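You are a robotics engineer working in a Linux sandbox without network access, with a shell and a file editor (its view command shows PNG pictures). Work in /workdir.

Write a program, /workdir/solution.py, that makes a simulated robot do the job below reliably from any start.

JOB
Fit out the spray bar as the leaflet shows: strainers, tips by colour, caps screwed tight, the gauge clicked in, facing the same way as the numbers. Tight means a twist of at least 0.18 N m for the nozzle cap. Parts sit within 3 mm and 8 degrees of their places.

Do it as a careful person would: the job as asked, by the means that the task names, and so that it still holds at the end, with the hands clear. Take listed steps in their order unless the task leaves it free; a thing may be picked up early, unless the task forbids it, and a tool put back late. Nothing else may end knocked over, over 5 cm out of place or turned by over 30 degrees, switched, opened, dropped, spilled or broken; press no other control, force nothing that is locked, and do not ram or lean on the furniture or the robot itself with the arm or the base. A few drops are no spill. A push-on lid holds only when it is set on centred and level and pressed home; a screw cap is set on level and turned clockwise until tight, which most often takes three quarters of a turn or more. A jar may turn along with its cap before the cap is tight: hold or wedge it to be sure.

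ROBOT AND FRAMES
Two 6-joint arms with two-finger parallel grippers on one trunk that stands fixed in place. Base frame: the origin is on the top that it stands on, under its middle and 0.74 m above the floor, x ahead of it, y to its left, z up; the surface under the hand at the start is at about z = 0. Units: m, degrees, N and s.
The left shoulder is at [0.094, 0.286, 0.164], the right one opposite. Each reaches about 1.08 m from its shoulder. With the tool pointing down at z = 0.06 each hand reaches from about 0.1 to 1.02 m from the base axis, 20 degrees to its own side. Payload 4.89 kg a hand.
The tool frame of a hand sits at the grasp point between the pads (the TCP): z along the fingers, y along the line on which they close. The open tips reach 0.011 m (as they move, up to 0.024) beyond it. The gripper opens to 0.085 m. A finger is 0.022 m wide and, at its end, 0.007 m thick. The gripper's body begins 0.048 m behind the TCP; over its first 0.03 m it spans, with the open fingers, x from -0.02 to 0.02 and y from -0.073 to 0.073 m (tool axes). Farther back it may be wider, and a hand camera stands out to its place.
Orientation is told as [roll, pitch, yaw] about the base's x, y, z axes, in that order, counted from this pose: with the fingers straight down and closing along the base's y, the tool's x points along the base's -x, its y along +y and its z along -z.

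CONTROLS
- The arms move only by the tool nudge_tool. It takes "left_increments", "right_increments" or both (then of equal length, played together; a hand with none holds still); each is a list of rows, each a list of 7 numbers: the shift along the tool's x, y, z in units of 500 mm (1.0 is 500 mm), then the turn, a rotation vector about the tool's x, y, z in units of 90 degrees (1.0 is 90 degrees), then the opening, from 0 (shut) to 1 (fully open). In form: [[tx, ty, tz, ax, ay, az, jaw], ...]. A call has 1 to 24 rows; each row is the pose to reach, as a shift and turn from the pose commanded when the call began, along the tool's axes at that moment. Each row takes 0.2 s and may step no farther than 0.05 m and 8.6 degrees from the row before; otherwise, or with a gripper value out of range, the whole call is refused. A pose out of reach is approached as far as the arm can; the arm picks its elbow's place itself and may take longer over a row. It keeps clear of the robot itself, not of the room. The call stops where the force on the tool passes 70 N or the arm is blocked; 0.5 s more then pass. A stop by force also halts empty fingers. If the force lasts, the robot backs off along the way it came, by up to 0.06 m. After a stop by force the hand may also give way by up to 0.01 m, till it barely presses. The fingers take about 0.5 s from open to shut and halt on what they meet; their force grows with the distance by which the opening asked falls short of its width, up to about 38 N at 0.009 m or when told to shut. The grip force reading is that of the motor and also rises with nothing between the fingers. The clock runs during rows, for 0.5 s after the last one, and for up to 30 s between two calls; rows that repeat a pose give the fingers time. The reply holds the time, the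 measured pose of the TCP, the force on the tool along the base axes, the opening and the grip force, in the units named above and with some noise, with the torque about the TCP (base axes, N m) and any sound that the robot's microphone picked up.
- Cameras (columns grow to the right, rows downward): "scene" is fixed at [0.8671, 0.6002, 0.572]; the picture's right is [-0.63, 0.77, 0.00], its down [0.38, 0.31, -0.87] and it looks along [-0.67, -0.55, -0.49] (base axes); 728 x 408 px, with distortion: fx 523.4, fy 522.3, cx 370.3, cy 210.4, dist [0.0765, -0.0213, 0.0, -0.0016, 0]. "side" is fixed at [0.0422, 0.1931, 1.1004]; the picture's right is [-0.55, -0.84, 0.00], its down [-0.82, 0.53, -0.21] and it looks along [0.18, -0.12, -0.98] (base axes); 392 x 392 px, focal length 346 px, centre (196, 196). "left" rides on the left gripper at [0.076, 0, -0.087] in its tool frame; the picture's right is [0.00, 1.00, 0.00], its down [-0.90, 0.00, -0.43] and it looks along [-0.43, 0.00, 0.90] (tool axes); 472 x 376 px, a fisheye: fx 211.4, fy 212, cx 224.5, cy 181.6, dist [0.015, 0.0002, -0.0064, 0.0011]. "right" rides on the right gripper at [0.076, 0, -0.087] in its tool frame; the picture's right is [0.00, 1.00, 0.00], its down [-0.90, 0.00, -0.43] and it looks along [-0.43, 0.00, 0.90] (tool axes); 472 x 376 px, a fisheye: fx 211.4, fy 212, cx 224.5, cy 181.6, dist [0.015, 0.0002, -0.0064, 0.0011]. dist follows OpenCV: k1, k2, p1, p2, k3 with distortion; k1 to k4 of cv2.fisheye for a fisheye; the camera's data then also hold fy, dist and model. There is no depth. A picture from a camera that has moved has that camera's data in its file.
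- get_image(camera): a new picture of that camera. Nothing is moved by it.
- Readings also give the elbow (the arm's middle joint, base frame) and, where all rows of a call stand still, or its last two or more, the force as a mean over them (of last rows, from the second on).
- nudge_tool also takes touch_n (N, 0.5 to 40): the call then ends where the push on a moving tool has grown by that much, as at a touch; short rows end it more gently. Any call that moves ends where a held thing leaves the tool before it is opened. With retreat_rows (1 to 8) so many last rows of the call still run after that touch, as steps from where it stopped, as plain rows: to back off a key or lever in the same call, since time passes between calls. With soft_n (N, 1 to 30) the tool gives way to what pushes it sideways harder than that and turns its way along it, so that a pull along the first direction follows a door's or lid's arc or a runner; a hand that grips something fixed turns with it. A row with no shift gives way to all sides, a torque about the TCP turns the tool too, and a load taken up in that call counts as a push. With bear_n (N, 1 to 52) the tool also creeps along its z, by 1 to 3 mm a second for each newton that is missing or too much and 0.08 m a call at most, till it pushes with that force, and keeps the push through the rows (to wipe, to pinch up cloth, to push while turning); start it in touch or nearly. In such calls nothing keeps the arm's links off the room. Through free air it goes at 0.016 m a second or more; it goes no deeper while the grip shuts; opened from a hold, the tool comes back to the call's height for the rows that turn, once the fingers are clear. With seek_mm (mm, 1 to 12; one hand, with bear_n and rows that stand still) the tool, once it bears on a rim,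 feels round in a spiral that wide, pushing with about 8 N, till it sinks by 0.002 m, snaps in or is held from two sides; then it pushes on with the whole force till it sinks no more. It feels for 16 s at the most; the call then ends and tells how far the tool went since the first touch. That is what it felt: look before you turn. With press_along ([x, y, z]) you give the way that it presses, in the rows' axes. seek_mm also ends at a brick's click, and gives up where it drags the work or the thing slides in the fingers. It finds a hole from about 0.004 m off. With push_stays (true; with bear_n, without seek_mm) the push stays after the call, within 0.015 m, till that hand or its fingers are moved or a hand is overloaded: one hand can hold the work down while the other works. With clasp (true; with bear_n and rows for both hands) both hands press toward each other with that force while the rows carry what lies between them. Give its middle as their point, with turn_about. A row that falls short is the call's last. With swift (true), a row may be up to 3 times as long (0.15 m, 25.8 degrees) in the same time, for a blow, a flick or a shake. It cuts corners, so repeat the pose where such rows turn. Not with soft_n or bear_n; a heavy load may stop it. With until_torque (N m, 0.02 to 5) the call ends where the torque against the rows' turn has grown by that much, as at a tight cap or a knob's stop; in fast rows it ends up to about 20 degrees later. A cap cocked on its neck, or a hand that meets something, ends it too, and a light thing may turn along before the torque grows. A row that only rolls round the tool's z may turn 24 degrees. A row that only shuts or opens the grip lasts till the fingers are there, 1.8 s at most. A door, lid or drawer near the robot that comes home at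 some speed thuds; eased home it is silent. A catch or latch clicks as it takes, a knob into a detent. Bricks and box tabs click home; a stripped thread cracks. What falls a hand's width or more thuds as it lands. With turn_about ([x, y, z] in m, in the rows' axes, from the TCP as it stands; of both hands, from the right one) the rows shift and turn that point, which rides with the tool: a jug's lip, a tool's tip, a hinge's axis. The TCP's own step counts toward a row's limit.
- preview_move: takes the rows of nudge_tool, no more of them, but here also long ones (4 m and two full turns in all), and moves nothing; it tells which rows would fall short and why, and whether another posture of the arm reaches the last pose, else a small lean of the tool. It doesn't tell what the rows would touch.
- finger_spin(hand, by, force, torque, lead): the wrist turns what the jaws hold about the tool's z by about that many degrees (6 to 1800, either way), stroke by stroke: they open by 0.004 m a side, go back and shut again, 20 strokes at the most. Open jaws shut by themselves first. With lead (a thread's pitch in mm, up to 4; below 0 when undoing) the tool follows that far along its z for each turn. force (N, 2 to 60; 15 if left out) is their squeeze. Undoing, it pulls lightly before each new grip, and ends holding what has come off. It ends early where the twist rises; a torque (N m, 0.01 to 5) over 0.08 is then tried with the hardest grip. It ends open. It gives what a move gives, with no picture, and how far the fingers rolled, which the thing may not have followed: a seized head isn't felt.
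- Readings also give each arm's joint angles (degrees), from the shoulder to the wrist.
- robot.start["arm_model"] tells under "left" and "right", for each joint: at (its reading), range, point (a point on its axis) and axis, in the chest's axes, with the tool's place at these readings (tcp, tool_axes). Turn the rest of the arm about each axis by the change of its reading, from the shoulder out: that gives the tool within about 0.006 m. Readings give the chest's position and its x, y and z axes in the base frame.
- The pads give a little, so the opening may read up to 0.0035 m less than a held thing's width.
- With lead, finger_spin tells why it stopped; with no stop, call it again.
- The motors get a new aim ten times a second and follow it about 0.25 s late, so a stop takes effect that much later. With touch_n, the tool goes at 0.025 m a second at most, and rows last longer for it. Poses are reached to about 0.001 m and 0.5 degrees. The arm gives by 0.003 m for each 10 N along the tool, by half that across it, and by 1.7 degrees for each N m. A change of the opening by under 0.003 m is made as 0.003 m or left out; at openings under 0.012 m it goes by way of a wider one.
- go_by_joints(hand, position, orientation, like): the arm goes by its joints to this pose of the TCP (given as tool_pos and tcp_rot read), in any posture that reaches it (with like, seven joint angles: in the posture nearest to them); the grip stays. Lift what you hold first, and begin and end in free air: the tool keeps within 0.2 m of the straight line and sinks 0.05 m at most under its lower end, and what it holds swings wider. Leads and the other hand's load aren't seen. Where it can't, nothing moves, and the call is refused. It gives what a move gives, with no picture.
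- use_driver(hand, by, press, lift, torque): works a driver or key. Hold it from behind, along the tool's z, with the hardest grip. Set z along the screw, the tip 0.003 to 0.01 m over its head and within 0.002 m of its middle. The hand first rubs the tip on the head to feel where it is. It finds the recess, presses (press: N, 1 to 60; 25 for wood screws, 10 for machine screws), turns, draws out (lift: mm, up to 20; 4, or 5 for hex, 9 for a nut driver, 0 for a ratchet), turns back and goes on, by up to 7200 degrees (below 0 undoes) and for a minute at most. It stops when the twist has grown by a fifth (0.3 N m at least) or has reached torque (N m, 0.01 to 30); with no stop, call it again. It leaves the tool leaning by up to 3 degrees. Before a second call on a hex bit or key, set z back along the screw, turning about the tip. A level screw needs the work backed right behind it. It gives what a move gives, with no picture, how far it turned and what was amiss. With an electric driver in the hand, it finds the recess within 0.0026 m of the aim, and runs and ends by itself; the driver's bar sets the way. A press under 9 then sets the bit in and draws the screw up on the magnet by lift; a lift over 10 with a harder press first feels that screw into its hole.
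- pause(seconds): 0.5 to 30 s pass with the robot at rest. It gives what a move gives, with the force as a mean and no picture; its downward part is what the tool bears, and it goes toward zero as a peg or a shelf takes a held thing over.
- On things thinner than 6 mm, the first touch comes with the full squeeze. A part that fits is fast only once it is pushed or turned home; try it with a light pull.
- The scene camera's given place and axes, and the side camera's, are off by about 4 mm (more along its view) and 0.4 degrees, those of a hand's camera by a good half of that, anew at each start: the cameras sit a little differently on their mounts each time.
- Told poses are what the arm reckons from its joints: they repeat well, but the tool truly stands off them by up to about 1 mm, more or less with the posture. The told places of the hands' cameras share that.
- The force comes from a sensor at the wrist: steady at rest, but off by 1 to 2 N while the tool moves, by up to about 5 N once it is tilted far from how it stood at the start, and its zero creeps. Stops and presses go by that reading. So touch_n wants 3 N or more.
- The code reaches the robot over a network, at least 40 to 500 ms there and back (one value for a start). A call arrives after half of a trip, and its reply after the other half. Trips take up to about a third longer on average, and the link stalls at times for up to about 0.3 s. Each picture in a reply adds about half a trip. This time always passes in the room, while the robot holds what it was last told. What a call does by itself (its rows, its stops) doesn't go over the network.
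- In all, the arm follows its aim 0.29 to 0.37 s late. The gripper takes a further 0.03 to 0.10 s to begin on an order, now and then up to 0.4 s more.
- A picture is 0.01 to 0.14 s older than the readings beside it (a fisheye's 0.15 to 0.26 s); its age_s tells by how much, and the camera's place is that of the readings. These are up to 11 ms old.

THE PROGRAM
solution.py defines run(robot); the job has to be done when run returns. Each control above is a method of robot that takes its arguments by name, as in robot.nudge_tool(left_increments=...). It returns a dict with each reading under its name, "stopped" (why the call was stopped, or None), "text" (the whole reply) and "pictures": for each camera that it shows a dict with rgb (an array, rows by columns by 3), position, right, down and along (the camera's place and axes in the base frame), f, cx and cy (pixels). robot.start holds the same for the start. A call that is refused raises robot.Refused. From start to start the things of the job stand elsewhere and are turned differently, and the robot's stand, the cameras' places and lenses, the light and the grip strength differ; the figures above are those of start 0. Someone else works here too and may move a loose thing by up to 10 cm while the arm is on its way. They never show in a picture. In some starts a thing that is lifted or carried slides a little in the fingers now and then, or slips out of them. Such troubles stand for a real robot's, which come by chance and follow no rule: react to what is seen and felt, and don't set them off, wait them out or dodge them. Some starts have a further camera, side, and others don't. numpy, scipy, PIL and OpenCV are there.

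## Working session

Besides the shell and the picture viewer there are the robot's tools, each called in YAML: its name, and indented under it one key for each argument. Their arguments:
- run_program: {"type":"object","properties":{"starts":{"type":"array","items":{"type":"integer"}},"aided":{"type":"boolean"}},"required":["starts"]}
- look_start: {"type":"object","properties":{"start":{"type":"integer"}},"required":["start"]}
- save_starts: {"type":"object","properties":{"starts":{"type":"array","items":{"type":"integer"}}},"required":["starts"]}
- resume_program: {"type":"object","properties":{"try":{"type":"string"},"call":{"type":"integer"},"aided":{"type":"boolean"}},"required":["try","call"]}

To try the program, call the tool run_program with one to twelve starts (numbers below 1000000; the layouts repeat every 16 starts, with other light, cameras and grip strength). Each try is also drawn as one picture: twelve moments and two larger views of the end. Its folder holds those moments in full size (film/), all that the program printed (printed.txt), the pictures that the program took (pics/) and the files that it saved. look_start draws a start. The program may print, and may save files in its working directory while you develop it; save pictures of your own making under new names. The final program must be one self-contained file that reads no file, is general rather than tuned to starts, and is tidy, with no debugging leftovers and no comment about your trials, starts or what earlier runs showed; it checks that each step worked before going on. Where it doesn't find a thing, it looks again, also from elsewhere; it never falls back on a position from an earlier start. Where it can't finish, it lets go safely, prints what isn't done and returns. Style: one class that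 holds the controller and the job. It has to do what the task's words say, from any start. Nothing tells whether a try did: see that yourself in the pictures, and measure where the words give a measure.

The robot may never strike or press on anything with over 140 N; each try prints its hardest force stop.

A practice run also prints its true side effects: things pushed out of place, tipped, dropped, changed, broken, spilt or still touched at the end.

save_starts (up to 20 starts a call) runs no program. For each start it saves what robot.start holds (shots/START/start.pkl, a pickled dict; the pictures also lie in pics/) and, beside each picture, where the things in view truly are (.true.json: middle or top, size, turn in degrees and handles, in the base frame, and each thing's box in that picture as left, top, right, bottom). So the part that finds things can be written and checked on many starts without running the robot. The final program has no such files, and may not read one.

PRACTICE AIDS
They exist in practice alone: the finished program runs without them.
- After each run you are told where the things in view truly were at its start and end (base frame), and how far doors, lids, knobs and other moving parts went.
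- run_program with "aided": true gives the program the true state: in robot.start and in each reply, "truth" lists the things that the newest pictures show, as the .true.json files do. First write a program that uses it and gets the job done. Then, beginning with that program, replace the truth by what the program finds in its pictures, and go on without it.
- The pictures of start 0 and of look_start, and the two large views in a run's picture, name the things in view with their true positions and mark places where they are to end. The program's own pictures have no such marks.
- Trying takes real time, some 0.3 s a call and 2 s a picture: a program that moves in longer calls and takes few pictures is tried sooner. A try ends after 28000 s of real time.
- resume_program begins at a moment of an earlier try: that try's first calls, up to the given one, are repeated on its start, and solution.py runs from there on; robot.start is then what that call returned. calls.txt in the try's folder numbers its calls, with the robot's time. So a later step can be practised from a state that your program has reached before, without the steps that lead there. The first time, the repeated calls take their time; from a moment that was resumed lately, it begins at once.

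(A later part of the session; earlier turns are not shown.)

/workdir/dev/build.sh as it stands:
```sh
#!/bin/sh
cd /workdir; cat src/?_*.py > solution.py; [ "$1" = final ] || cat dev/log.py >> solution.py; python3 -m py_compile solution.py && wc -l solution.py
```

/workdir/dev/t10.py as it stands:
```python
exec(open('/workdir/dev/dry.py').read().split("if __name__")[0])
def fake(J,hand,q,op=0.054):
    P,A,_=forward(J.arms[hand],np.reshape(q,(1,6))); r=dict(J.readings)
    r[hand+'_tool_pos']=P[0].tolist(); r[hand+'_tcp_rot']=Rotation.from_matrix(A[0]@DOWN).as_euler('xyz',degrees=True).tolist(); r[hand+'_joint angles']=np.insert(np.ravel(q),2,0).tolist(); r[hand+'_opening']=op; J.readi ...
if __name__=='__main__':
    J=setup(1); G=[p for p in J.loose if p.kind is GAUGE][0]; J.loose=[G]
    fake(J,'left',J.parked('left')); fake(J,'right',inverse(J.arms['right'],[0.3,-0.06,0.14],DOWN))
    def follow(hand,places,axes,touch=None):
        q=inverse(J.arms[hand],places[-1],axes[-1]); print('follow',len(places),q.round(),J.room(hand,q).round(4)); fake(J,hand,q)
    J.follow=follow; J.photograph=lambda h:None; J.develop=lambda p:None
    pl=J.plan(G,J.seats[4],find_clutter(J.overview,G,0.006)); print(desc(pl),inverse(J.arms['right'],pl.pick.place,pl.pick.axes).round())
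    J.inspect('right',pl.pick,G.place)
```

```bash
cd /workdir && dev/build.sh && wc -l src/* solution.py && cat dev/log.py
```

```text
1536 solution.py
    44 src/a_head.py
   206 src/b_geom.py
   108 src/c_things.py
   202 src/d_cam.py
   207 src/e_find.py
   659 src/f_job.py
  1536 solution.py
  2962 total


# ======== development logging (not part of the final program)
import pickle, time, traceback, sys
LOG = open("log.txt", "w")
STEPS = []; MISCHIEF = 0; FAULT = 0; FLIP = 0; RNG = np.random.default_rng()
def mm(v): return "(" + " ".join("%.1f" % x for x in np.asarray(v) * 1e3) + ")"
class Dev(SprayBarFitter):
    def __init__(self, robot):
        self.n = 0; self.truth = []; self.t0 = time.time(); self.calls = 0; self.brief = []
        outer = self
        class Spy:
            start = robot.start; Refused = robot.Refused
            def __getattr__(s, name):
                def f(**k):
                    r = getattr(robot, name)(**k); outer.calls += 1
                    if name == "get_image":
                        t = r.get("truth"); outer.truth = (t if isinstance(t, list) else t["things"]) if t else []
                    else:
                        if name == "finger_spin" and not getattr(outer, "told", 0): outer.told = 1; outer.log([k for k in r if not k.startswith(("left", "right"))])
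                        extra = [l for l in r["text"].split("\n") if not l.startswith(("left_", "right_", "chest", "clock", "stopped", "left joints", "right joints")) and l.strip()]
                        h = k.get("hand") or ("left" if "left_increments" in k else "right")
                        if extra or r["stopped"]: outer.log("    >", (r["stopped"] or "").replace("the force on the tool changed by as much as was asked; the commanded pose now lies", "TOUCH").replace("the commanded pose is now the measured one", "")[:(40 if "changed by as" in (r["stopped"] or "") else 300)], "|".join(extra)[:200], "F", r[h + "_wrist_force"], "op", r[h + "_opening"])
                    return r
                return f
        super().__init__(Spy())
        g = globals()
        if STEPS: self.steps = [self.steps[k] for k in STEPS]
        def wrap(name, after):
            f = ORIG[name]
            def w(*a, **k):
                r = f(*a, **k); after(r, *a, **k); return r
            g[name] = w
        wrap("locate", lambda p, shots, kind, spot, tilts: len(shots) == 2 and self.log("  locate", kind.name, mm(p.place), "t%.0f h%.0f m%.2f" % (angle(p.axes[:, 2], UP), np.degrees(np.arctan2(p.axes[1, 2], p.axes[0, 2])), p.match), self.true(kind, p.place)))
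        wrap("find_held", self.after_held)
        wrap("find_rim", lambda r, shots, guess: self.log("  rim", mm(r[0]), "m%.2f" % r[1], "d", mm(r[0] - guess)))
        wrap("find_upright", lambda p, shots, kind, place, rise: self.log("  upright", kind.name, mm(p.place), "m%.2f" % p.match, "d", mm(p.place - place), self.true(kind, p.place) if kind is not SOCKET else ""))
        wrap("face_dial", lambda r, shots, g: self.log("  dial", g.axes[:, 0].round(2), g.sure))
    def log(self, *a):
        print("%5.0f c%d" % (self.readings["clock"], self.calls), *a, file=LOG, flush=True)
    def nearest(self, kind, place):
        T = [t for t in self.truth if t["name"] in ("nozzle strainer", "spray tip", "nozzle cap", "pressure gauge") and t["name"][-3:] == kind.name[-3:]]
        return min(T, key=lambda t: norm(np.array(t["centre"]) - place), default=None)
    def true(self, kind, place):
        t = self.nearest(kind, place)
        return "" if not t else "TRUE-est %s t%d y%d" % (mm(np.array(t["centre"]) - place), t["tilt"], t["yaw"])
    def after_held(self, new, shots, old):
        tool = shots[-1].tool; p = placed(new.place, tool); t = self.nearest(new.kind, p)
        self.log("  held d", mm(new.place - old.place), "turn", rotation_vector(new.axes @ old.axes.T).round(1), "m%.2f" % new.match, "tilt %.1f" % angle(tool.axes @ new.axes[:, 2], UP),
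                 "" if not t else "TRUE-old(tool) %s t%d y%d" % (mm((np.array(t["centre"]) - tool.place) @ tool.axes - old.place), t["tilt"], t["yaw"]))
    def photograph(self, hand):
        p = super().photograph(hand); self.n += 1; p.number = self.n
        hold = p.hold and {**vars(p.hold), "kind": p.hold.kind.name}
        pickle.dump(dict(vars(p), hold=hold, rgb=cv2.imencode(".png", p.rgb)[1], truth=self.truth, eye=self.eyes[hand], lens=(self.lenses[hand].focal, self.lenses[hand].centre, self.lenses[hand].bend),
                         fixtures=self.fixtures, seats=[(s.place, s.spheres) for s in self.seats]), open("p%03d.pk" % self.n, "wb"))
        return p
    def inspect(self, hand, pose, target, *a):
        r = super().inspect(hand, pose, target, *a)
        self.log("  inspect p%d-%d" % (self.n - 1, self.n), [((s.tool.place - pose.place) @ pose.axes * 1e3).round().astype(int).tolist() for s in r], "base %.0f" % angle(r[0].eye - target, r[1].eye - target)); return r
    def take_stock(self, photos):
        super().take_stock(photos)
        if FLIP and self.n < 6:
            p = [p for p in self.loose if p.kind is CAP][0]; p.axes = p.axes @ turn(X, 180)
        self.log("stock p%d" % self.n, "eyes", [mm(self.eyes[h] - CAMERA_EYE) for h in HANDS], "socket", mm(self.seats[4].place), " ".join("%s%s%.2f" % (p.kind.name[:3], (p.place[:2] * 1e3).astype(int).tolist(), p.match) for p in self.loose))
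    def plan(self, part, seat, clutter, last=None):
        pl = super().plan(part, seat, clutter, last); h = pl.pick.hold
        self.log("  plan", pl.hand, "c%.1f(%.1f %.1f %.1f) lean%d w%.0f" % (pl.cost, pl.pick.cost, pl.put.cost, h.cost, h.lean, h.width * 1e3), "tilt %.0f>%.0f" % (angle(pl.pick.axes[:, 2], -UP), angle(pl.put.axes[:, 2], -UP)),
                 "" if pl.goal.seat else "STAGE %s t%.0f" % (mm(pl.goal.place), angle(pl.goal.axes[:, 2], UP))); return pl
    def close_on(self, hand, pick):
        try: super().close_on(hand, pick)
        finally: self.log("  closed op %.1f" % (self.opening(hand) * 1e3), "off", mm(self.tool(hand).place - pick.place))
    def lower(self, hand, put, rise):
        if rise and MISCHIEF and not self.shunned: put.place = put.place + direction(90, np.random.uniform(0, 360)) * MISCHIEF
        r = super().lower(hand, put, rise); self.log("  lowered short %.1f" % (r * 1e3), "F", self.readings[hand + "_wrist_force"]); return r
    def spin(self, hand, by, torque):
        r = super().spin(hand, by, torque); self.log("  spun", by, r, mm(self.tool(hand).place))
        if FAULT and by > 0 and len(self.steps) == 5 and not self.shunned and not r[1] and RNG.random() < 0.4: self.log("  COCK"); return 100, True
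        return r
    def insert(self, hand, goal, like):
        if FAULT and len(self.shunned) < 1 and RNG.random() < FAULT:
            follow = self.follow; left = [RNG.integers(1, 12)]
            def broken(hand, places, axes, touch=None):
                n = min(left[0], max(len(places) - 4, 1)); follow(hand, places[:n], axes[:n]); self.held[hand] = None
                self.log("  DROP at", mm(self.tool(hand).place)); self.grip(hand, self.opening(hand) + 0.008); self.robot.pause(seconds=1.0); raise RuntimeError("dropped for a test")
            self.follow = broken
            try: super().insert(hand, goal, like)
            finally: del self.follow
        super().insert(hand, goal, like)
    def bear_down(self, hand, *a, **k):
        p = self.tool(hand).place; super().bear_down(hand, *a, **k); self.log("  felt went", mm(self.tool(hand).place - p))
    def click_in(self, hand, put):
        r = super().click_in(hand, put); self.log("  fast", r, mm(self.tool(hand).place - put.place)); return r
    def route(self, hand, ends):
        t = time.process_time()
        try: r = super().route(hand, ends); return r
        finally:
            if time.process_time() - t > 1.5: self.log("  slow route %.1f" % (time.process_time() - t), ends.round())
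    def attempt(self, step):
        self.log("==", step.kind.name, step.neck + 1, "try", step.attempts - 1, "real %.0f" % (time.time() - self.t0))
        return super().attempt(step)
    def report(self, why):
        if why.startswith("Stopped"): print(why)
        why = why.replace("Trying again: ", "")
        self.log("!! SETBACK", str(why)[:200]); self.brief.append(str(why)[:60])
ORIG = {n: globals()[n] for n in ("locate", "find_held", "find_rim", "find_upright", "face_dial")}
def run(robot):
    job = Dev(robot)
    try: job.run()
    except Exception: job.log(traceback.format_exc()); print(traceback.format_exc()[-600:])
    job.log("END real %.0f" % (time.time() - job.t0), "left", len(job.steps)); print("left", len(job.steps), "setbacks", len(job.brief))
```

```bash
cd /workdir && cat src/f_job.py
```

```text
# ---------------------------------------------------------------- the controller and the job

class SprayBarFitter:
    """Drives the robot and keeps track of the table. A step that fails raises RuntimeError and is tried anew."""

    def __init__(self, robot):
        self.robot, self.readings = robot, robot.start
        chest = np.array(robot.start["chest position"])
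        self.arms = {hand: read_arm(robot.start["arm_model"][hand], chest) for hand in HANDS}
        self.jaws = dict.fromkeys(HANDS, FULL_OPENING)
        self.held = dict.fromkeys(HANDS)
        self.engaged = dict.fromkeys(HANDS, False)  # whether the fingers may stand round something
        self.eyes = dict.fromkeys(HANDS, CAMERA_EYE)
        self.lenses = {}
        self.floor = LEAFLET[:, 2].max() + 0.015  # how low the hands may travel
        self.fixtures, self.seats, self.loose, self.overview = [], [], [], []
        self.phantoms = []                        # parts that were listed, but not there on a closer look
        self.course, self.shunned = DOWN, []      # the tool's axes as last asked for, and those that led to setbacks
        self.regrips = 0                          # how often the present part has been set down on purpose
        self.holds = {kind.name: list_holds(kind) for kind in KINDS}
        self.steps = [Record(kind=kind, neck=neck, name=f"{kind.name} {neck + 1}", attempts=0)
                      for kinds in ([STRAINER] * 4, [TIPS[colour] for colour in TIP_COLOURS], [CAP] * 4)
                      for neck, kind in enumerate(kinds)] + [Record(kind=GAUGE, neck=4, name="gauge", attempts=0)]

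    # ------------------------------------------------------------ moving

    def tool(self, hand):
        turned = Rotation.from_euler("xyz", self.readings[hand + "_tcp_rot"], degrees=True).as_matrix()
        return Record(place=np.array(self.readings[hand + "_tool_pos"]), axes=turned @ DOWN)

    def joints(self, hand):
        return np.delete(self.readings[hand + "_joint angles"], 2)[None]

    def opening(self, hand):
        return self.readings[hand + "_opening"]

    def call(self, hand, control, /, **arguments):
        """Use a control that moves a hand; tells why it stopped early, if it did."""
        self.readings = getattr(self.robot, control)(**arguments)
        hold = self.held[hand]
        if hold and self.opening(hand) < hold.width - 0.0045:
            self.held[hand] = None
            raise RuntimeError(f"the {hold.kind.name} slipped out of the fingers")
        return self.readings["stopped"]

    def nudge(self, hand, shifts, turns, **options):
        """One call, with its rows as shifts and rotation vectors along the tool's axes."""
        jaws = np.full((len(shifts), 1), self.jaws[hand] / FULL_OPENING)
        rows = np.hstack([np.divide(shifts, 0.5), np.divide(turns, 90), jaws])
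        return self.call(hand, "nudge_tool", **{hand + "_increments": rows.tolist()}, **options)

    def follow(self, hand, places, axes, touch=None):
        """Take the tool through these poses; tells whether it was stopped by a touch of that force."""
        while len(places):
            tool = self.tool(hand)
            turns = rotation_vector(tool.axes.T @ axes[:24])
            count = np.cumprod(norm(turns) < 120).sum()
            if self.nudge(hand, (places[:count] - tool.place) @ tool.axes, turns[:count], **({"touch_n": touch} if touch else {})):
                if touch and "blocked" not in self.readings["stopped"]:
                    return True
                raise RuntimeError(self.readings["stopped"])
            tool = self.tool(hand)
            if norm(tool.place - places[count - 1]) > 0.008 or norm(rotation_vector(tool.axes.T @ axes[count - 1])) > 1.5:
                raise RuntimeError(f"the {hand} hand fell short of its aim")
            places, axes = places[count:], axes[count:]
        return False

    def slide(self, hand, place, axes=None, step=0.02, touch=None):
        """Go straight to a nearby pose, and come to rest there."""
        tool = self.tool(hand)
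        turned = np.zeros(3) if axes is None else rotation_vector(axes @ tool.axes.T)
        count = int(max(norm(place - tool.place) / step, norm(turned) / 5)) + 1
        shares = np.minimum(np.arange(1, count + (1 if touch else 3)) / count, 1)[:, None]
        return self.follow(hand, tool.place + shares * (place - tool.place), turn_by(shares * turned) @ tool.axes, touch)

    def grip(self, hand, opening):
        self.jaws[hand] = min(opening, FULL_OPENING)
        self.nudge(hand, STILL, STILL)

    def waypoints(self, hand, ends):
        """Postures that a way may lead by: over and round its two ends, and round its middle."""
        arm, near = self.arms[hand], []
        for place, axes in zip(*forward(arm, ends)[:2]):
            ways = unit(UP + np.array([-axes[:, 2], UP, X, -X, Y, -Y]))
            places = place + np.vstack([0.04 * ways[:2], 0.1 * ways, 0.2 * ways])
            near.append(inverse(arm, places, [axes] * len(places)))
        middle = ends.mean(0)
        folded = np.hstack([middle[:1], self.parked(hand)[0, 1:5], middle[5:]])
        aside = [centre + size * np.eye(6) for centre in (middle, folded) for size in (-30, -10, 10, 30)]
        return np.vstack([*near, folded, *aside])

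    def route(self, hand, ends):
        """The corners of the shortest way between two postures that keeps all margins; near the ends it
        may be as tight as they are."""
        tightness = np.minimum(self.room(hand, ends), 0)

        def clear(joints):
            least = tightness * ramp(norm((joints[:, None] - ends) * JOINT_WEIGHTS), 25, 10)
            return self.room(hand, joints) > least.min(1) - 0.002

        @cache
        def passable(a, b):
            path = pace(self.arms[hand], stops[[a, b]])
            if not clear(np.linspace(path[:-1], path[1:], 3).reshape(-1, 6)).all():
                lengths[a, b] = lengths[b, a] = np.inf
            return np.isfinite(lengths[a, b])

        stops = self.waypoints(hand, ends)
        stops = np.vstack([ends, stops[clear(stops)]])
        lengths = norm((stops - stops[:, None]) * JOINT_WEIGHTS) + 2
        while (onward := dijkstra(lengths, indices=1, return_predecessors=True)[1])[0] >= 0:
            way = [0]
            while way[-1] != 1:
                way.append(onward[way[-1]])
            if all(passable(*leg) for leg in sorted(map(sorted, zip(way, way[1:])))):
                return stops[way]
        raise RuntimeError(f"the {hand} hand finds no clear way")

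    def travel(self, hand, place, axes):
        """Go to a pose by a way that is clear of the robot and of the things on the table."""
        arm, tool = self.arms[hand], self.tool(hand)
        ends, self.course = inverse(arm, [tool.place, place], [tool.axes, axes]), axes
        if np.isnan(ends).any() or joint_room(arm, ends[1]) < -4.5:
            raise RuntimeError("a pose is out of reach")
        path = pace(arm, self.route(hand, ends))
        self.follow(hand, *forward(arm, np.vstack([path[1:], path[-1:], path[-1:]]))[:2])

    def parked(self, hand):
        return inverse(self.arms[hand], (0.42, np.sign(self.arms[hand].base[1]) * 0.5, 0.35), DOWN)

    def park(self, hand):
        if np.abs(self.joints(hand) - self.parked(hand)).max() > 2:
            places, axes, _ = forward(self.arms[hand], self.parked(hand))
            self.travel(hand, places[0], axes[0])

    # ------------------------------------------------------------ what is in the way

    def obstacles(self, but=None):
        """Spheres that cover the loose parts, the necks and what is mounted on them."""
        loose = [carried(part.kind.spheres, part.place, part.axes) for part in self.loose if part is not but]
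        return np.vstack([POST[:1], *loose, *[seat.spheres for seat in self.seats if seat is not but]])

    def thing_gaps(self, spheres, but=None):
        fixed = [depth_outside(fixture, spheres[..., :3]) - spheres[..., 3] for fixture in self.fixtures]
        return np.min([gaps(spheres, self.obstacles(but)), *fixed], 0)

    def shape(self, hand):
        """Spheres that cover a hand and what it holds, in the tool frame."""
        hold, spheres = self.held[hand], hand_spheres(self.opening(hand))
        return np.vstack([spheres, carried(hold.kind.spheres, hold.place, hold.axes)]) if hold else spheres

    def arm_body(self, hand, joints):
        return np.concatenate(arm_spheres(self.arms[hand], joints, hand_spheres(self.opening(hand))), 1)[0]

    def robot_room(self, hand, joints, shape, other_body):
        """What is left of the margins that the robot keeps to itself, and the spheres that move."""
        tool, forearm, column = arm_spheres(self.arms[hand], joints, shape)
        moving = np.concatenate([tool, forearm], 1)
        room = np.min([gaps(tool, column).min(1) - 0.025, gaps(moving, POST).min(1) - 0.025,
                       gaps(moving, other_body).min(1) - 0.03, joint_room(self.arms[hand], joints) * MM], 0)
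        return room, moving

    def table_room(self, spheres):
        """What is left of the margins to the table and to the things on it."""
        return np.minimum(self.thing_gaps(spheres) - 0.012, spheres[..., 2] - spheres[..., 3] - self.floor).min(-1)

    def room(self, hand, joints):
        """What is left of all the margins for travelling, in each of these postures."""
        other_body = self.arm_body(OTHER[hand], self.joints(OTHER[hand]))
        room, moving = self.robot_room(hand, joints, self.shape(hand), other_body)
        return np.nan_to_num(np.minimum(room, self.table_room(moving)), nan=-1)

    # ------------------------------------------------------------ planning

    def hand_costs(self, pose, places, axes, shapes, but, clutter):
        """How awkward the hand stands in these poses round a part; infinite where it would hit something."""
        spheres = carried(shapes, places, axes)
        table, things = (spheres[..., 2] - spheres[..., 3]).min(1), self.thing_gaps(spheres, but).min(1)
        sights = beads(pose.place, places + axes @ (CAMERA_EYE - UP * APPROACH), 9, 0.015)[:, 2:]
        costs = (angle(axes[..., 2], -UP) / 40) ** 2 + 2 * axes[:, 2, 1] ** 2 + ramp(table, 0.004, 0.001)
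        costs += 4 * ramp(things, 0.01, 0) ** 2 + 6 * ramp(things, 0.003, 0) ** 2
        costs += 2 * ramp(self.thing_gaps(sights, but).min(1), 0, -0.015)
        if clutter:
            costs += 12 * ramp(clutter_gaps(clutter, spheres).min(1), 0.005, -0.003) ** 2
        for shunned in self.shunned:
            costs += 2 * ramp(np.einsum("nij,ij->n", axes, shunned), 2, 3)
        return np.where((table > 0.001) & (things > 0), costs, np.inf)

    def arm_costs(self, hand, places, axes, shapes):
        """How awkward the arm stands in, over and behind these poses; infinite where it can't."""
        idle, rooms, limits = self.arm_body(OTHER[hand], self.parked(OTHER[hand])), [], []
        for way in (0 * UP, UP, -axes[..., 2]):
            joints = inverse(self.arms[hand], places + way * APPROACH, axes)
            room, moving = self.robot_room(hand, joints, shapes, idle)
            rooms += [room, self.table_room(moving[:, shapes.shape[1]:])]
            limits.append(joint_room(self.arms[hand], joints))
        room = np.min(rooms, 0)
        return np.where(room > 0, 3 * ramp(room, 0.02, 0) ** 2 + ramp(np.min(limits, 0), 25, 0), np.inf)

    def rate(self, hand, pose, holds, but=None, clutter=(), like=None):
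        """For each hold, the cheapest pose of the tool that has the part in this pose; like is a turn to keep near."""
        spins = pose.axes @ turn(UP, np.arange(0, 360, 15 if pose.kind.round else 360))
        axes = spins @ np.array([hold.axes.T for hold in holds])[:, None]
        places = pose.place - np.einsum("hsij,hj->hsi", axes, [hold.place for hold in holds])
        reached = joint_room(self.arms[hand], inverse(self.arms[hand], places, axes)).reshape(len(holds), -1) > 0
        owners, spun = np.nonzero(reached & (angle(axes[..., 2], -UP) < STEEPEST) & (np.abs(axes[..., 2, 1]) < 0.75))
        places, axes = places[owners, spun], axes[owners, spun]
        shapes = np.array([working_shape(hold.width) for hold in holds])[owners]
        costs = self.hand_costs(pose, places, axes, shapes, but, clutter)
        if like is not None:
            costs += 1.5 * ramp(np.einsum("nij,ij->n", axes, like), 3, 2.5)
        least, best, waiting = np.full(len(holds), np.inf), {}, np.argsort(costs)
        while len(waiting := waiting[costs[waiting] < least[owners[waiting]]]):
            batch, waiting = waiting[:100], waiting[100:]
            for k, cost in zip(batch, costs[batch] + self.arm_costs(hand, places[batch], axes[batch], shapes[batch])):
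                if cost < least[owners[k]]:
                    least[owners[k]] = cost
                    best[owners[k]] = Record(place=places[k], axes=axes[k], cost=cost, hold=holds[owners[k]])
        return list(best.values())

    def seated(self, kind, seat):
        """The pose that a part is to have on its seat."""
        return Record(kind=kind, place=seat.place + UP * kind.seat, axes=seat.axes, seat=seat)

    def free_spots(self):
        """Points of the table with much room round them, where both picking and setting down are easy."""
        grid = level_grid((0.1, -0.42), (0.5, 0.42), 0.005, 0.013)
        free = np.fmax.reduce(top_views(self.overview, "bare", grid) * (1 - top_views(self.overview, "dark", grid))) > 0.5
        free &= gaps(np.dstack([grid, np.zeros(free.shape)]), self.obstacles()) > 0
        room = distance_transform_edt(np.pad(free, 1))[1:-1, 1:-1] * 0.005
        room *= np.min([norm(grid[..., :2] - arm.base[:2]) for arm in self.arms.values()], 0) > 0.26
        spots = []
        while room.max() > 0.03 and len(spots) < 4:
            spots.append(grid.reshape(-1, 3)[room.argmax()])
            room *= norm(grid - spots[-1]) > 0.1
        return [spot * [1, 1, 0] for spot in spots]

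    def stages(self, kind, hold=None):
        """Poses in which a part may be set down, each with a cost; the dearest have it just as it is held."""
        stances = [(rest_axes(kind, tilt, 0), 0, cost) for tilt, cost in kind.stages.items()]
        if hold:
            stances.append((DOWN @ hold.axes, fingertip(0) - hold.place[2] + 0.003, 12))
        for (stance, least, cost), (rank, spot) in product(stances, enumerate(self.free_spots())):
            for heading in (90, 270, 180, 0)[:1 if kind.round and stance[2, 2] == 1 else 4]:
                yield Record(kind=kind, place=spot + UP * max(stand_height(kind, stance), least),
                             axes=turn(UP, heading) @ stance, seat=None, tries=0, cost=5 + cost + 0.3 * rank)

    def plan(self, part, seat, clutter, last=None):
        """How to take a part and where to put it: on its seat or, where that is much easier, down for a new grip."""
        @cache
        def picks(hand, mounting):
            holds = [hold for hold in self.holds[part.kind.name] if hold.mounts or not mounting]
< truncated lines 255-367 >
...und:
                part.match -= 0.2 * self.claimed(placed(kind.middle, part), self.phantoms)
                part.tries = 0
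            self.loose += sorted(found, key=lambda part: -part.match)[:count]

    def needed(self, kind):
        return sum(step.kind is kind for step in self.steps)

    @staticmethod
    def claimed(spot, parts):
        """How many of these parts lie at a spot."""
        return sum(norm((placed(part.kind.middle, part) - spot)[:2]) < 0.015 for part in parts)

    def find_again(self, shots, part):
        """Set a part's pose right from close pictures; it may have been moved. Tells how far it was off."""
        kind, middle = part.kind, placed(part.kind.middle, part)
        others = [other for other in self.loose if other is not part and other.kind is kind]
        spots = find_spots(shots, kind.paints[0], kind.radius, max(middle[2], 0.012), 5, middle - 0.13, middle + 0.13)
        for spot in sorted([middle, *spots], key=lambda spot: (spot is middle, norm(spot - middle))):
            seen = locate(shots, kind, spot, kind.rests)
            if 0.55 < seen.match < 0.88:
                seen = max(seen, locate(shots, kind, placed(kind.middle, seen), kind.rests), key=lambda fit: fit.match)
            if seen.match > SURE and not self.claimed(placed(kind.middle, seen), others):
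                off = norm(seen.place - part.place)
                upturned = kind is CAP and angle(seen.axes[:, 2], part.axes[:, 2]) > 120  # both its ends look alike
                part.place, part.axes = seen.place, seen.axes @ turn(X, 180 * upturned)
                if kind is GAUGE:
                    face_dial(shots, part)
                return off
        self.loose = [other for other in self.loose if other is not part]
        self.phantoms.append(part)
        raise RuntimeError(f"the {kind.name} isn't where it was seen")

    def find_seat(self, shots, seat):
        """The middle of the top of a neck or of the socket, going by what is uppermost on it."""
        if seat.done:
            top = seat.done[-1].kind
            seen = find_upright(shots, top.mounted, seat.place + UP * top.seat, 0.0007)
            place, clear = seen.place - UP * top.seat, seen.match > SURE
        elif seat is self.seats[4]:
            seen = find_upright(shots, SOCKET, seat.place, 0.0007)
            place, clear = seen.place, seen.match > SURE
        else:
            place, match = find_rim(shots, seat.place)
            clear = match > 0.1
        if not clear or norm(place - seat.place) > 0.008:
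            raise RuntimeError("the place on the bar doesn't look as it should")
        place = np.append(place[:2], NECK_TOP)
        seat.place = seat.place + (place - seat.place) * (0.4 if seat.done else 1)  # mounted parts have some play
        return place

    # ------------------------------------------------------------ handling

    def fetch(self, part, seat):
        """Look closely at a part and lift it; returns the plan that it was taken for."""
        try:
            plan = self.plan(part, seat, find_clutter(self.overview, part, 0.006))
        except RuntimeError:  # its pose is still rough, so look from above
            plan = self.plan(Record(kind=part.kind, place=part.place + UP * 0.06, axes=part.axes), seat, ())
        for _ in range(4):
            last = plan
            self.park(OTHER[plan.hand])
            self.jaws[plan.hand] = plan.pick.hold.width + 2 * PLAY
            shots = self.inspect(plan.hand, plan.pick, part.place)
            off = self.find_again(shots, part)
            plan = self.plan(part, seat, find_clutter(shots, part, 0.002), last)
            if off < 0.025 and plan.hand == last.hand and norm(rotation_vector(plan.pick.axes.T @ last.pick.axes)) < 35:
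                break
        else:
            raise RuntimeError(f"the {part.kind.name} isn't seen clearly")
        self.close_on(plan.hand, plan.pick)
        self.loose = [other for other in self.loose if other is not part]
        self.held[plan.hand] = plan.pick.hold
        self.lift(plan.hand)
        return plan

    def close_on(self, hand, pick):
        """Bring the fingers round a part and shut them."""
        self.jaws[hand] = pick.hold.width + 2 * PLAY
        self.travel(hand, pick.place - pick.axes[:, 2] * APPROACH, pick.axes)
        self.engaged[hand] = True
        self.slide(hand, pick.place, pick.axes, step=0.003, touch=6)
        if norm(self.tool(hand).place - pick.place) > 0.0025:
            raise RuntimeError(f"the fingers met something on their way to the {pick.hold.kind.name}")
        self.grip(hand, 0)
        if not -0.0035 < self.opening(hand) - pick.hold.width < 0.0025:
            raise RuntimeError(f"the fingers missed the {pick.hold.kind.name}")

    def lift(self, hand):
        """Raise the held part: straight up or, close beside the bar, back along the tool."""
        tool = self.tool(hand)
        ways = np.array([UP, 0.1 * UP - tool.axes[:, 2]]) * APPROACH
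        swept = carried(self.shape(hand), tool.place + np.linspace(0.2 * ways, ways, 6), tool.axes)
        room = np.minimum(self.thing_gaps(swept).min((0, 2)), 0.003)
        self.engaged[hand] = False
        self.slide(hand, tool.place + ways[room.argmax()], step=0.012)

    def let_go(self, hand):
        """Open the fingers and draw them out of the way."""
        self.held[hand], self.engaged[hand] = None, False
        if not self.jaws[hand]:
            self.grip(hand, self.opening(hand) + 2 * PLAY)
        tool = self.tool(hand)
        self.slide(hand, tool.place - tool.axes[:, 2] * APPROACH, step=0.012)

    def aim(self, hand, goal, like):
        """The pose of the tool that has the held part at its goal."""
        for put in self.rate(hand, goal, [self.held[hand]], goal.seat, like=like):
            return put
        raise RuntimeError(f"the {goal.kind.name} can't be put in place as it is held")

    def lower(self, hand, put, rise):
        """Lower the held part till it touches, slowly over the last rise; returns how far above its goal it is."""
        self.travel(hand, put.place + UP * (rise + 0.03), put.axes)
        self.engaged[hand] = True
        self.slide(hand, put.place + UP * (rise + 0.01), put.axes)
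        self.slide(hand, put.place - UP * 0.002, put.axes, step=0.0012, touch=5)
        return self.tool(hand).place[2] - put.place[2]

    def set_aside(self, hand, planned=(), like=None):
        """Set the held part down on a free spot of the table."""
        hold = self.held[hand]
        for goals in (planned, self.stages(hold.kind, hold)):
            options = [(goal, put) for goal in goals for put in self.rate(hand, goal, [hold], like=like)]
            if options:
                goal, put = min(options, key=lambda option: option[0].cost + option[1].cost)
                self.lower(hand, put, 0)
                self.loose.insert(0, goal)
                return self.let_go(hand)
        raise RuntimeError(f"there is nowhere to set the {hold.kind.name} down")

    def insert(self, hand, goal, like):
        """Look at the held part and its seat, bring it home there, and let go."""
        kind, seat = goal.kind, goal.seat
        put, rise, slack = self.aim(hand, goal, like), kind.entry - kind.seat, kind.home - kind.seat
        shots = self.inspect(hand, Record(place=put.place + UP * rise, axes=put.axes), goal.place, 24)
        self.held[hand], seat.doubtful = find_held(shots, self.held[hand]), kind is not GAUGE
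        if self.held[hand].match < 0.55 and kind is not GAUGE:
            raise RuntimeError(f"the {kind.name} has shifted in the fingers")
        sighted = self.find_seat(shots, seat)
        goal.place = (seat.place if kind is CAP else sighted) + UP * kind.seat
        put = self.aim(hand, goal, put.axes)
        short = self.lower(hand, put, rise)
        if not (self.click_in(hand, put) if kind is GAUGE else short < slack or self.feel_in(hand, put, slack)):
            raise RuntimeError(f"the {kind.name} doesn't go in")
        self.let_go(hand)

    def bear_down(self, hand, rows, force, **options):
        still = np.zeros((rows, 3))
        self.nudge(hand, still, still, bear_n=force, press_along=(-self.tool(hand).axes[2]).tolist(), **options)

    def feel_in(self, hand, put, slack):
        """Feel round for the hole under the held part; tells whether the part sank in."""
        self.bear_down(hand, 2, 8, seek_mm=3)
        short, hold = self.tool(hand).place[2] - put.place[2], self.held[hand]
        if hold.kind is CAP and abs(short - 0.011) < 0.004:  # it rests on the tip's flange, so it is upside down
            hold.axes = hold.axes @ turn(X, 180)
        return short < slack

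    def click_in(self, hand, put):
        """Push the gauge home; tells whether it was heard to click, or else is down and withstands a light pull."""
        for force in (30, 40):
            self.bear_down(hand, 12, force, soft_n=3)
            if "snap" in self.readings["text"]:
                return True
        place = self.tool(hand).place
        return place[2] < put.place[2] and self.slide(hand, place + UP * 0.012, step=0.001, touch=8)

    def reach_over(self, goal):
        """A hand, the nearer one if it can, and its pose for gripping a part on its seat; a cap from straight above."""
        holds = [hold for hold in self.holds[goal.kind.name]
                 if hold.mounts and hold.cost == 0 and (hold.lean == 0 or goal.kind is not CAP)]
        for hand in sorted(HANDS, key=lambda name: norm(self.tool(name).place - goal.place)):
            picks = self.rate(hand, goal, holds, goal.seat, like=self.tool(hand).axes)
            if picks:
                self.park(OTHER[hand])
                return hand, min(picks, key=lambda pick: pick.cost)
        raise RuntimeError(f"the place of the {goal.kind.name} is out of reach")

    def is_seated(self, goal):
        """Look whether a part sits upright on its seat."""
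        hand, pick = self.reach_over(goal)
        self.jaws[hand] = pick.hold.width + 2 * PLAY
        shots = self.inspect(hand, pick, goal.place)
        seen = find_upright(shots, goal.kind.mounted, goal.place, 0.0007 if goal.kind is CAP else 0.003)
        return seen.match > (0.88 if goal.kind is STRAINER else SURE) and norm(seen.place - goal.place) < 0.0045

    def spin(self, hand, by, torque):
        """Screw or unscrew; tells how far the fingers rolled, and whether the twist rose to that torque."""
        stop = self.call(hand, "finger_spin", hand=hand, by=by, force=20, torque=torque, lead=THREAD_PITCH * np.sign(by))
        self.jaws[hand] = self.opening(hand)
        return abs(self.readings["fingers rolled"]), "torque asked" in (stop or "")

    def tighten(self, goal):
        """Screw down a cap that is set on its neck. One that binds early is cocked, and is taken off again."""
        hand, pick = self.reach_over(goal)
        self.close_on(hand, pick)
        turned = 0
        for _ in range(3):
            rolled, tight = self.spin(hand, 720, CAP_TORQUE)
            turned += rolled
            if tight:
                break
        if tight and turned > 540:
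            return self.let_go(hand)
        self.spin(hand, -1440, 3 * CAP_TORQUE)
        self.grip(hand, 0)
        self.held[hand] = pick.hold
        raise RuntimeError("the cap doesn't screw down")

    def back_off(self):
        """After a setback: set down what is held, and draw the hands up."""
        for hand in HANDS:
            if self.engaged[hand] and self.held[hand]:
                self.engaged[hand] = self.slide(hand, self.tool(hand).place + UP * APPROACH, step=0.002, touch=8)
            if self.engaged[hand]:
                self.let_go(hand)
            elif self.held[hand]:
                self.set_aside(hand)

    # ------------------------------------------------------------ the job

    def choose(self, kind, thorough):
        """The part to take next. The table is surveyed anew if one is missing or none has served."""
        def listed():
            return sorted((part for part in self.loose if part.kind is kind), key=lambda part: part.tries // 2)

        if len(listed()) < self.needed(kind) or listed()[0].tries > 3:
            self.phantoms += [part for part in listed() if part.tries > 3]
            self.take_stock(self.sweep(sum(VIEWPOINTS[:1 + thorough], ())))
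        for part in listed():
            part.tries += 1
            return part
        raise RuntimeError(f"no {kind.name} is found")

    def attempt(self, step):
        """Take a part one move on, and strike its step off the list once it is fitted."""
        kind, seat = step.kind, self.seats[step.neck]
        goal = self.seated(kind, seat)
        if not (seat.doubtful and self.is_seated(goal)):
            if seat.doubtful and seat.done and not self.is_seated(self.seated(seat.done[-1].kind, seat)):
                self.steps.insert(0, seat.done.pop())
                raise RuntimeError(f"{self.steps[0].name} has come off")
            plan = self.fetch(self.choose(kind, step.attempts > 3), seat)
            if not plan.goal.seat:
                self.regrips += 1
                return self.set_aside(plan.hand, [plan.goal], plan.put.axes)
            goal = plan.goal
            self.insert(plan.hand, goal, plan.put.axes)
            if kind is not GAUGE and not self.is_seated(goal):
                raise RuntimeError(f"the {kind.name} isn't seated")
        if kind is CAP:
            self.tighten(goal)
        seat.spheres = np.vstack([seat.spheres, carried(kind.spheres, goal.place, goal.axes)])
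        seat.done.append(self.steps.pop(0))
        seat.doubtful, self.shunned, self.regrips = False, [], 0

    def work(self):
        """Go through the steps in their order."""
        while self.steps:
            step = self.steps[0]
            step.attempts += 1
            if step.attempts > 14:
                raise RuntimeError(f"{step.name} could not be fitted")
            try:
                if self.shunned:
                    self.back_off()
                self.attempt(step)
            except (RuntimeError, self.robot.Refused) as setback:
                self.report(f"Trying again: {setback}.")
                self.shunned.append(self.course)

    def report(self, news):
        print(news)

    def withdraw(self):
        """Leave nothing in the hands, and take them clear of the work."""
        for action in (self.back_off, self.back_off, *[partial(self.park, hand) for hand in HANDS]):
            with suppress(RuntimeError, self.robot.Refused):
                action()

    def run(self):
        try:
            self.find_fixtures()
            self.work()
        except (RuntimeError, self.robot.Refused) as failure:
            self.report(f"Stopped: {failure}. Not done: {', '.join(step.name for step in self.steps)}.")
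        finally:
            self.withdraw()


def run(robot):
    SprayBarFitter(robot).run()
```

```bash
cd /workdir && sed -n 250,372p src/f_job.py
```

```text
    def plan(self, part, seat, clutter, last=None):
        """How to take a part and where to put it: on its seat or, where that is much easier, down for a new grip."""
        @cache
        def picks(hand, mounting):
            holds = [hold for hold in self.holds[part.kind.name] if hold.mounts or not mounting]
            return self.rate(hand, part, holds, part, clutter, last.pick.axes if last and last.hand == hand else None)

        hands, best = sorted(HANDS, key=lambda name: norm(self.arms[name].base - part.place)), Record(cost=np.inf)
        for goal, hand in product([self.seated(part.kind, seat), *self.stages(part.kind)], hands):
            base = (0 if goal.seat else goal.cost + 4 * self.regrips) + (2 if last and last.hand != hand else 0)
            if base + 3 > best.cost:
                continue
            hopeful = {id(pick.hold): pick for pick in picks(hand, bool(goal.seat))
                       if base + pick.cost + pick.hold.cost + 0.5 < best.cost}
            holds = [pick.hold for pick in hopeful.values()]
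            for put in self.rate(hand, goal, holds, goal.seat or part) if holds else ():
                pick = hopeful[id(put.hold)]
                cost = base + pick.cost + put.cost + put.hold.cost
                if cost < best.cost:
                    best = Record(hand=hand, pick=pick, put=put, goal=goal, cost=cost)
        if np.isinf(best.cost):
            raise RuntimeError(f"no grip reaches the {part.kind.name}")
        return best

    # ------------------------------------------------------------ seeing

    def photograph(self, hand):
        """A picture of a hand's camera, with how the robot stood."""
        picture = self.robot.get_image(camera=hand)["pictures"][hand]
        if hand not in self.lenses:
            self.lenses[hand] = make_lens(picture)
        arm = arm_spheres(self.arms[hand], self.joints(hand), hand_spheres(self.opening(hand)))[1:]
        body = np.vstack([POST + [0, 0, 0, 0.02], arm[0][0], arm[1][0], self.arm_body(OTHER[hand], self.joints(OTHER[hand]))])
        return Record(side=hand, rgb=picture["rgb"], tool=self.tool(hand), opening=self.opening(hand), body=body, hold=self.held[hand])

    def develop(self, photo):
        """Add a picture's lines of sight, its colour layers, and what is known to hide things in it."""
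        lens, tool = self.lenses[photo.side], photo.tool
        shot = Record(**vars(photo), lens=lens, eye=placed(self.eyes[photo.side], tool), axes=tool.axes @ CAMERA_AXES)
        shot.sight = (lens.sight @ shot.axes.T).astype(np.float32)
        fingers = [solid_distance(shot, solid(placed(piece, tool))) for piece in gripper_pieces(photo.opening)]
        shot.hand = shot.fingers = lens.outside | np.isfinite(fingers).any(0)
        if photo.hold:
            load = Record(kind=photo.hold.kind, place=placed(photo.hold.place, tool), axes=tool.axes @ photo.hold.axes)
            shot.hand = shot.fingers | silhouette(shot, load, 0.003)
        spheres = np.vstack([photo.body, *[seat.spheres + [0, 0, 0, 0.003] for seat in self.seats]])
        shot.depth = np.min([sphere_distance(shot, spheres), *[solid_distance(shot, fixture) for fixture in self.fixtures]], 0)
        ground = shot.eye[:2] - shot.sight[..., :2] * (shot.eye[2] / np.minimum(shot.sight[..., 2:], -MM))
        table = ((ground > TABLE_LOW) & (ground < TABLE_HIGH)).all(-1) & ~shot.hand & np.isinf(shot.depth)
        shot.layers = split_layers(photo.rgb, np.median(photo.rgb[table if table.any() else ~shot.hand], 0).astype(np.float32))
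        return shot

    def inspect(self, hand, pose, target, spread=52):
        """Two pictures of a target, about spread degrees apart, with the tool turned as in this pose and near it."""
        offsets = np.array(list(product((-15, 15), range(-120, 121, 20), (-50, -80), (10, 35, 70)))) * MM
        places = placed(offsets[:, :3], pose) + offsets[:, 3:] * UP
        eyes = places + pose.axes @ self.eyes[hand]
        hidden = self.thing_gaps(beads(target, eyes, 9, 0.005)[:, 2:]).min(1) < 0
        fingers = carried(self.shape(hand), places, pose.axes)
        covered = ramp(gaps(beads(target, eyes, 16, 0.0)[:, :10], fingers).min(1), 0.012, 0)
        costs = norm(eyes - target) / 0.04 + (offsets[:, 1] / 0.06) ** 2 + (offsets[:, 0] > 0)
        costs += 3 * hidden + 4 * covered + 4 * ramp(angle(eyes - target, UP), 48, 75)
        costs[self.room(hand, inverse(self.arms[hand], places, [pose.axes] * len(places))) < 0] = np.inf
        pairs = costs + costs[:, None] + np.maximum(spread - angle(eyes - target, eyes[:, None] - target), 0) / 2
        if np.isinf(pairs.min()):
            raise RuntimeError(f"the {hand} hand has no room to look")
        shots = []
        for place in sorted(places[list(np.unravel_index(pairs.argmin(), pairs.shape))], key=lambda p: norm(p - self.tool(hand).place)):
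            self.travel(hand, place, pose.axes)
            shots.append(self.develop(self.photograph(hand)))
        return shots

    def sweep(self, viewpoints):
        """Pictures of the whole table."""
        photos = []
        for hand in HANDS[::-1]:
            self.park(OTHER[hand])
            self.jaws[hand] = FULL_OPENING
            for x, y, pitch in viewpoints:
                self.travel(hand, np.array([x, y * np.sign(self.arms[hand].base[1]), 0.34]), turn(Y, pitch) @ DOWN)
                photos.append(self.photograph(hand))
        return photos

    def find_fixtures(self):
        """Calibrate the cameras on the pads, and find the leaflet and the bar."""
        for hand in HANDS:
            place = self.tool(hand).place
            self.slide(hand, place + UP * max(0.35 - place[2], 0))
        photos = []
        for viewpoints in VIEWPOINTS:
            photos += self.sweep(viewpoints)
            for hand in HANDS:
                own = [self.develop(photo) for photo in photos if photo.side == hand]
                self.eyes[hand] = self.eyes[hand] + camera_offset(own)
            shots = [self.develop(photo) for photo in photos]
            leaflet, bar = find_leaflet(shots), find_bar(shots)
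            if leaflet.match > 0.25 and bar.match > 0.2:
                break
        else:
            raise RuntimeError("the spray bar or its leaflet isn't found")
        self.fixtures = [solid(placed(LEAFLET, leaflet), 0.003)]
        self.fixtures += [solid(placed(piece, bar), 0.001) for piece in (BAR_BODY, *BAR_FEET, *BAR_INLET)]
        for along in (*NECK_PLACES, 0):
            place = placed(np.array([0, along, NECK_TOP]), bar)
            self.seats.append(Record(place=place, axes=bar.axes @ turn(UP, 180), done=[], doubtful=False,
                                     spheres=np.array([[*(place - UP * 0.008), 0.0135]])))
        self.floor = 0.035
        self.take_stock(photos)

    def take_stock(self, photos):
        """List the loose parts that are still needed."""
        self.overview, self.loose = [self.develop(photo) for photo in photos], []
        for kind in KINDS[::-1]:
            count = self.needed(kind)
            spots = find_spots(self.overview, kind.paints[0], kind.radius, 0.016, count + 3) if count else []
            found = [locate(self.overview, kind, spot, kind.rests[:1 if kind.round else 2])
                     for spot in spots if not self.claimed(spot, self.loose)]
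            for part in found:
                part.match -= 0.2 * self.claimed(placed(kind.middle, part), self.phantoms)
                part.tries = 0
            self.loose += sorted(found, key=lambda part: -part.match)[:count]

    def needed(self, kind):
```

```bash
cd /workdir && (OMP_NUM_THREADS=1 timeout 280 python3 dev/sim.py 0 7 11 2>&1 | tail -12) & (cd /workdir; OMP_NUM_THREADS=1 timeout 280 python3 dev/sim.py 3 4 14 2>&1 | tail -12); wait
```

```text
== 3 rows 1946 t 26
== 4 rows 1955 t 26
     strainer 1 [175 293   9] l c13.0(3.8,0.6,1.8) lean-110 w21 tilt33>30 STAGE [ 0.41 -0.07  0.01] t80
     base 37 at [405. -70.   9.]
     base 39 at [ 474. -406.   11.]
     gauge [ 474 -406   11] r c6.9(1.8,3.5,1.6) lean-40 w40 tilt50>57
== 14 rows 1763 t 26
     base 29 at [ 526. -264.   11.]
     yellow tip 2 [321 422   9] l c9.9(3.9,0.6,0.3) lean-50 w21 tilt58>9 STAGE [0.41 0.13 0.01] t41
     base 31 at [ 259. -403.   17.]
== 7 rows 2177 t 34
     green tip 3 [320 106   9] r c12.6(1.7,0.5,0.3) lean-90 w21 tilt23>18 STAGE [ 0.19 -0.13  0.01] t108
     green tip 3 [ 185 -135    9] r c12.7(0.9,2.5,0.3) lean-90 w21 tilt18>49 STAGE [ 0.41 -0.16  0.01] t41
     red tip 4 [417 207   9] r c8.8(0.0,2.4,1.0) lean100 w21 tilt8>59 STAGE [ 0.41 -0.16  0.01] t41
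     gauge [ 539 -324   11] r c8.7(0.7,0.1,2.6) lean-80 w40 tilt10>10 STAGE [ 0.41 -0.16  0.01] t90
     base 31 at [ 405. -165.   11.]
== 11 rows 2116 t 31
     red tip 1 [410 232   9] l c11.8(0.9,0.6,0.3) lean-100 w21 tilt8>8 STAGE [ 0.19 -0.09  0.01] t108
     red tip 1 [185 -95   9] r c12.4(0.6,2.5,0.3) lean90 w21 tilt18>49 STAGE [ 0.18 -0.18  0.01] t41
     base 37 at [ 269. -384.   17.]
```

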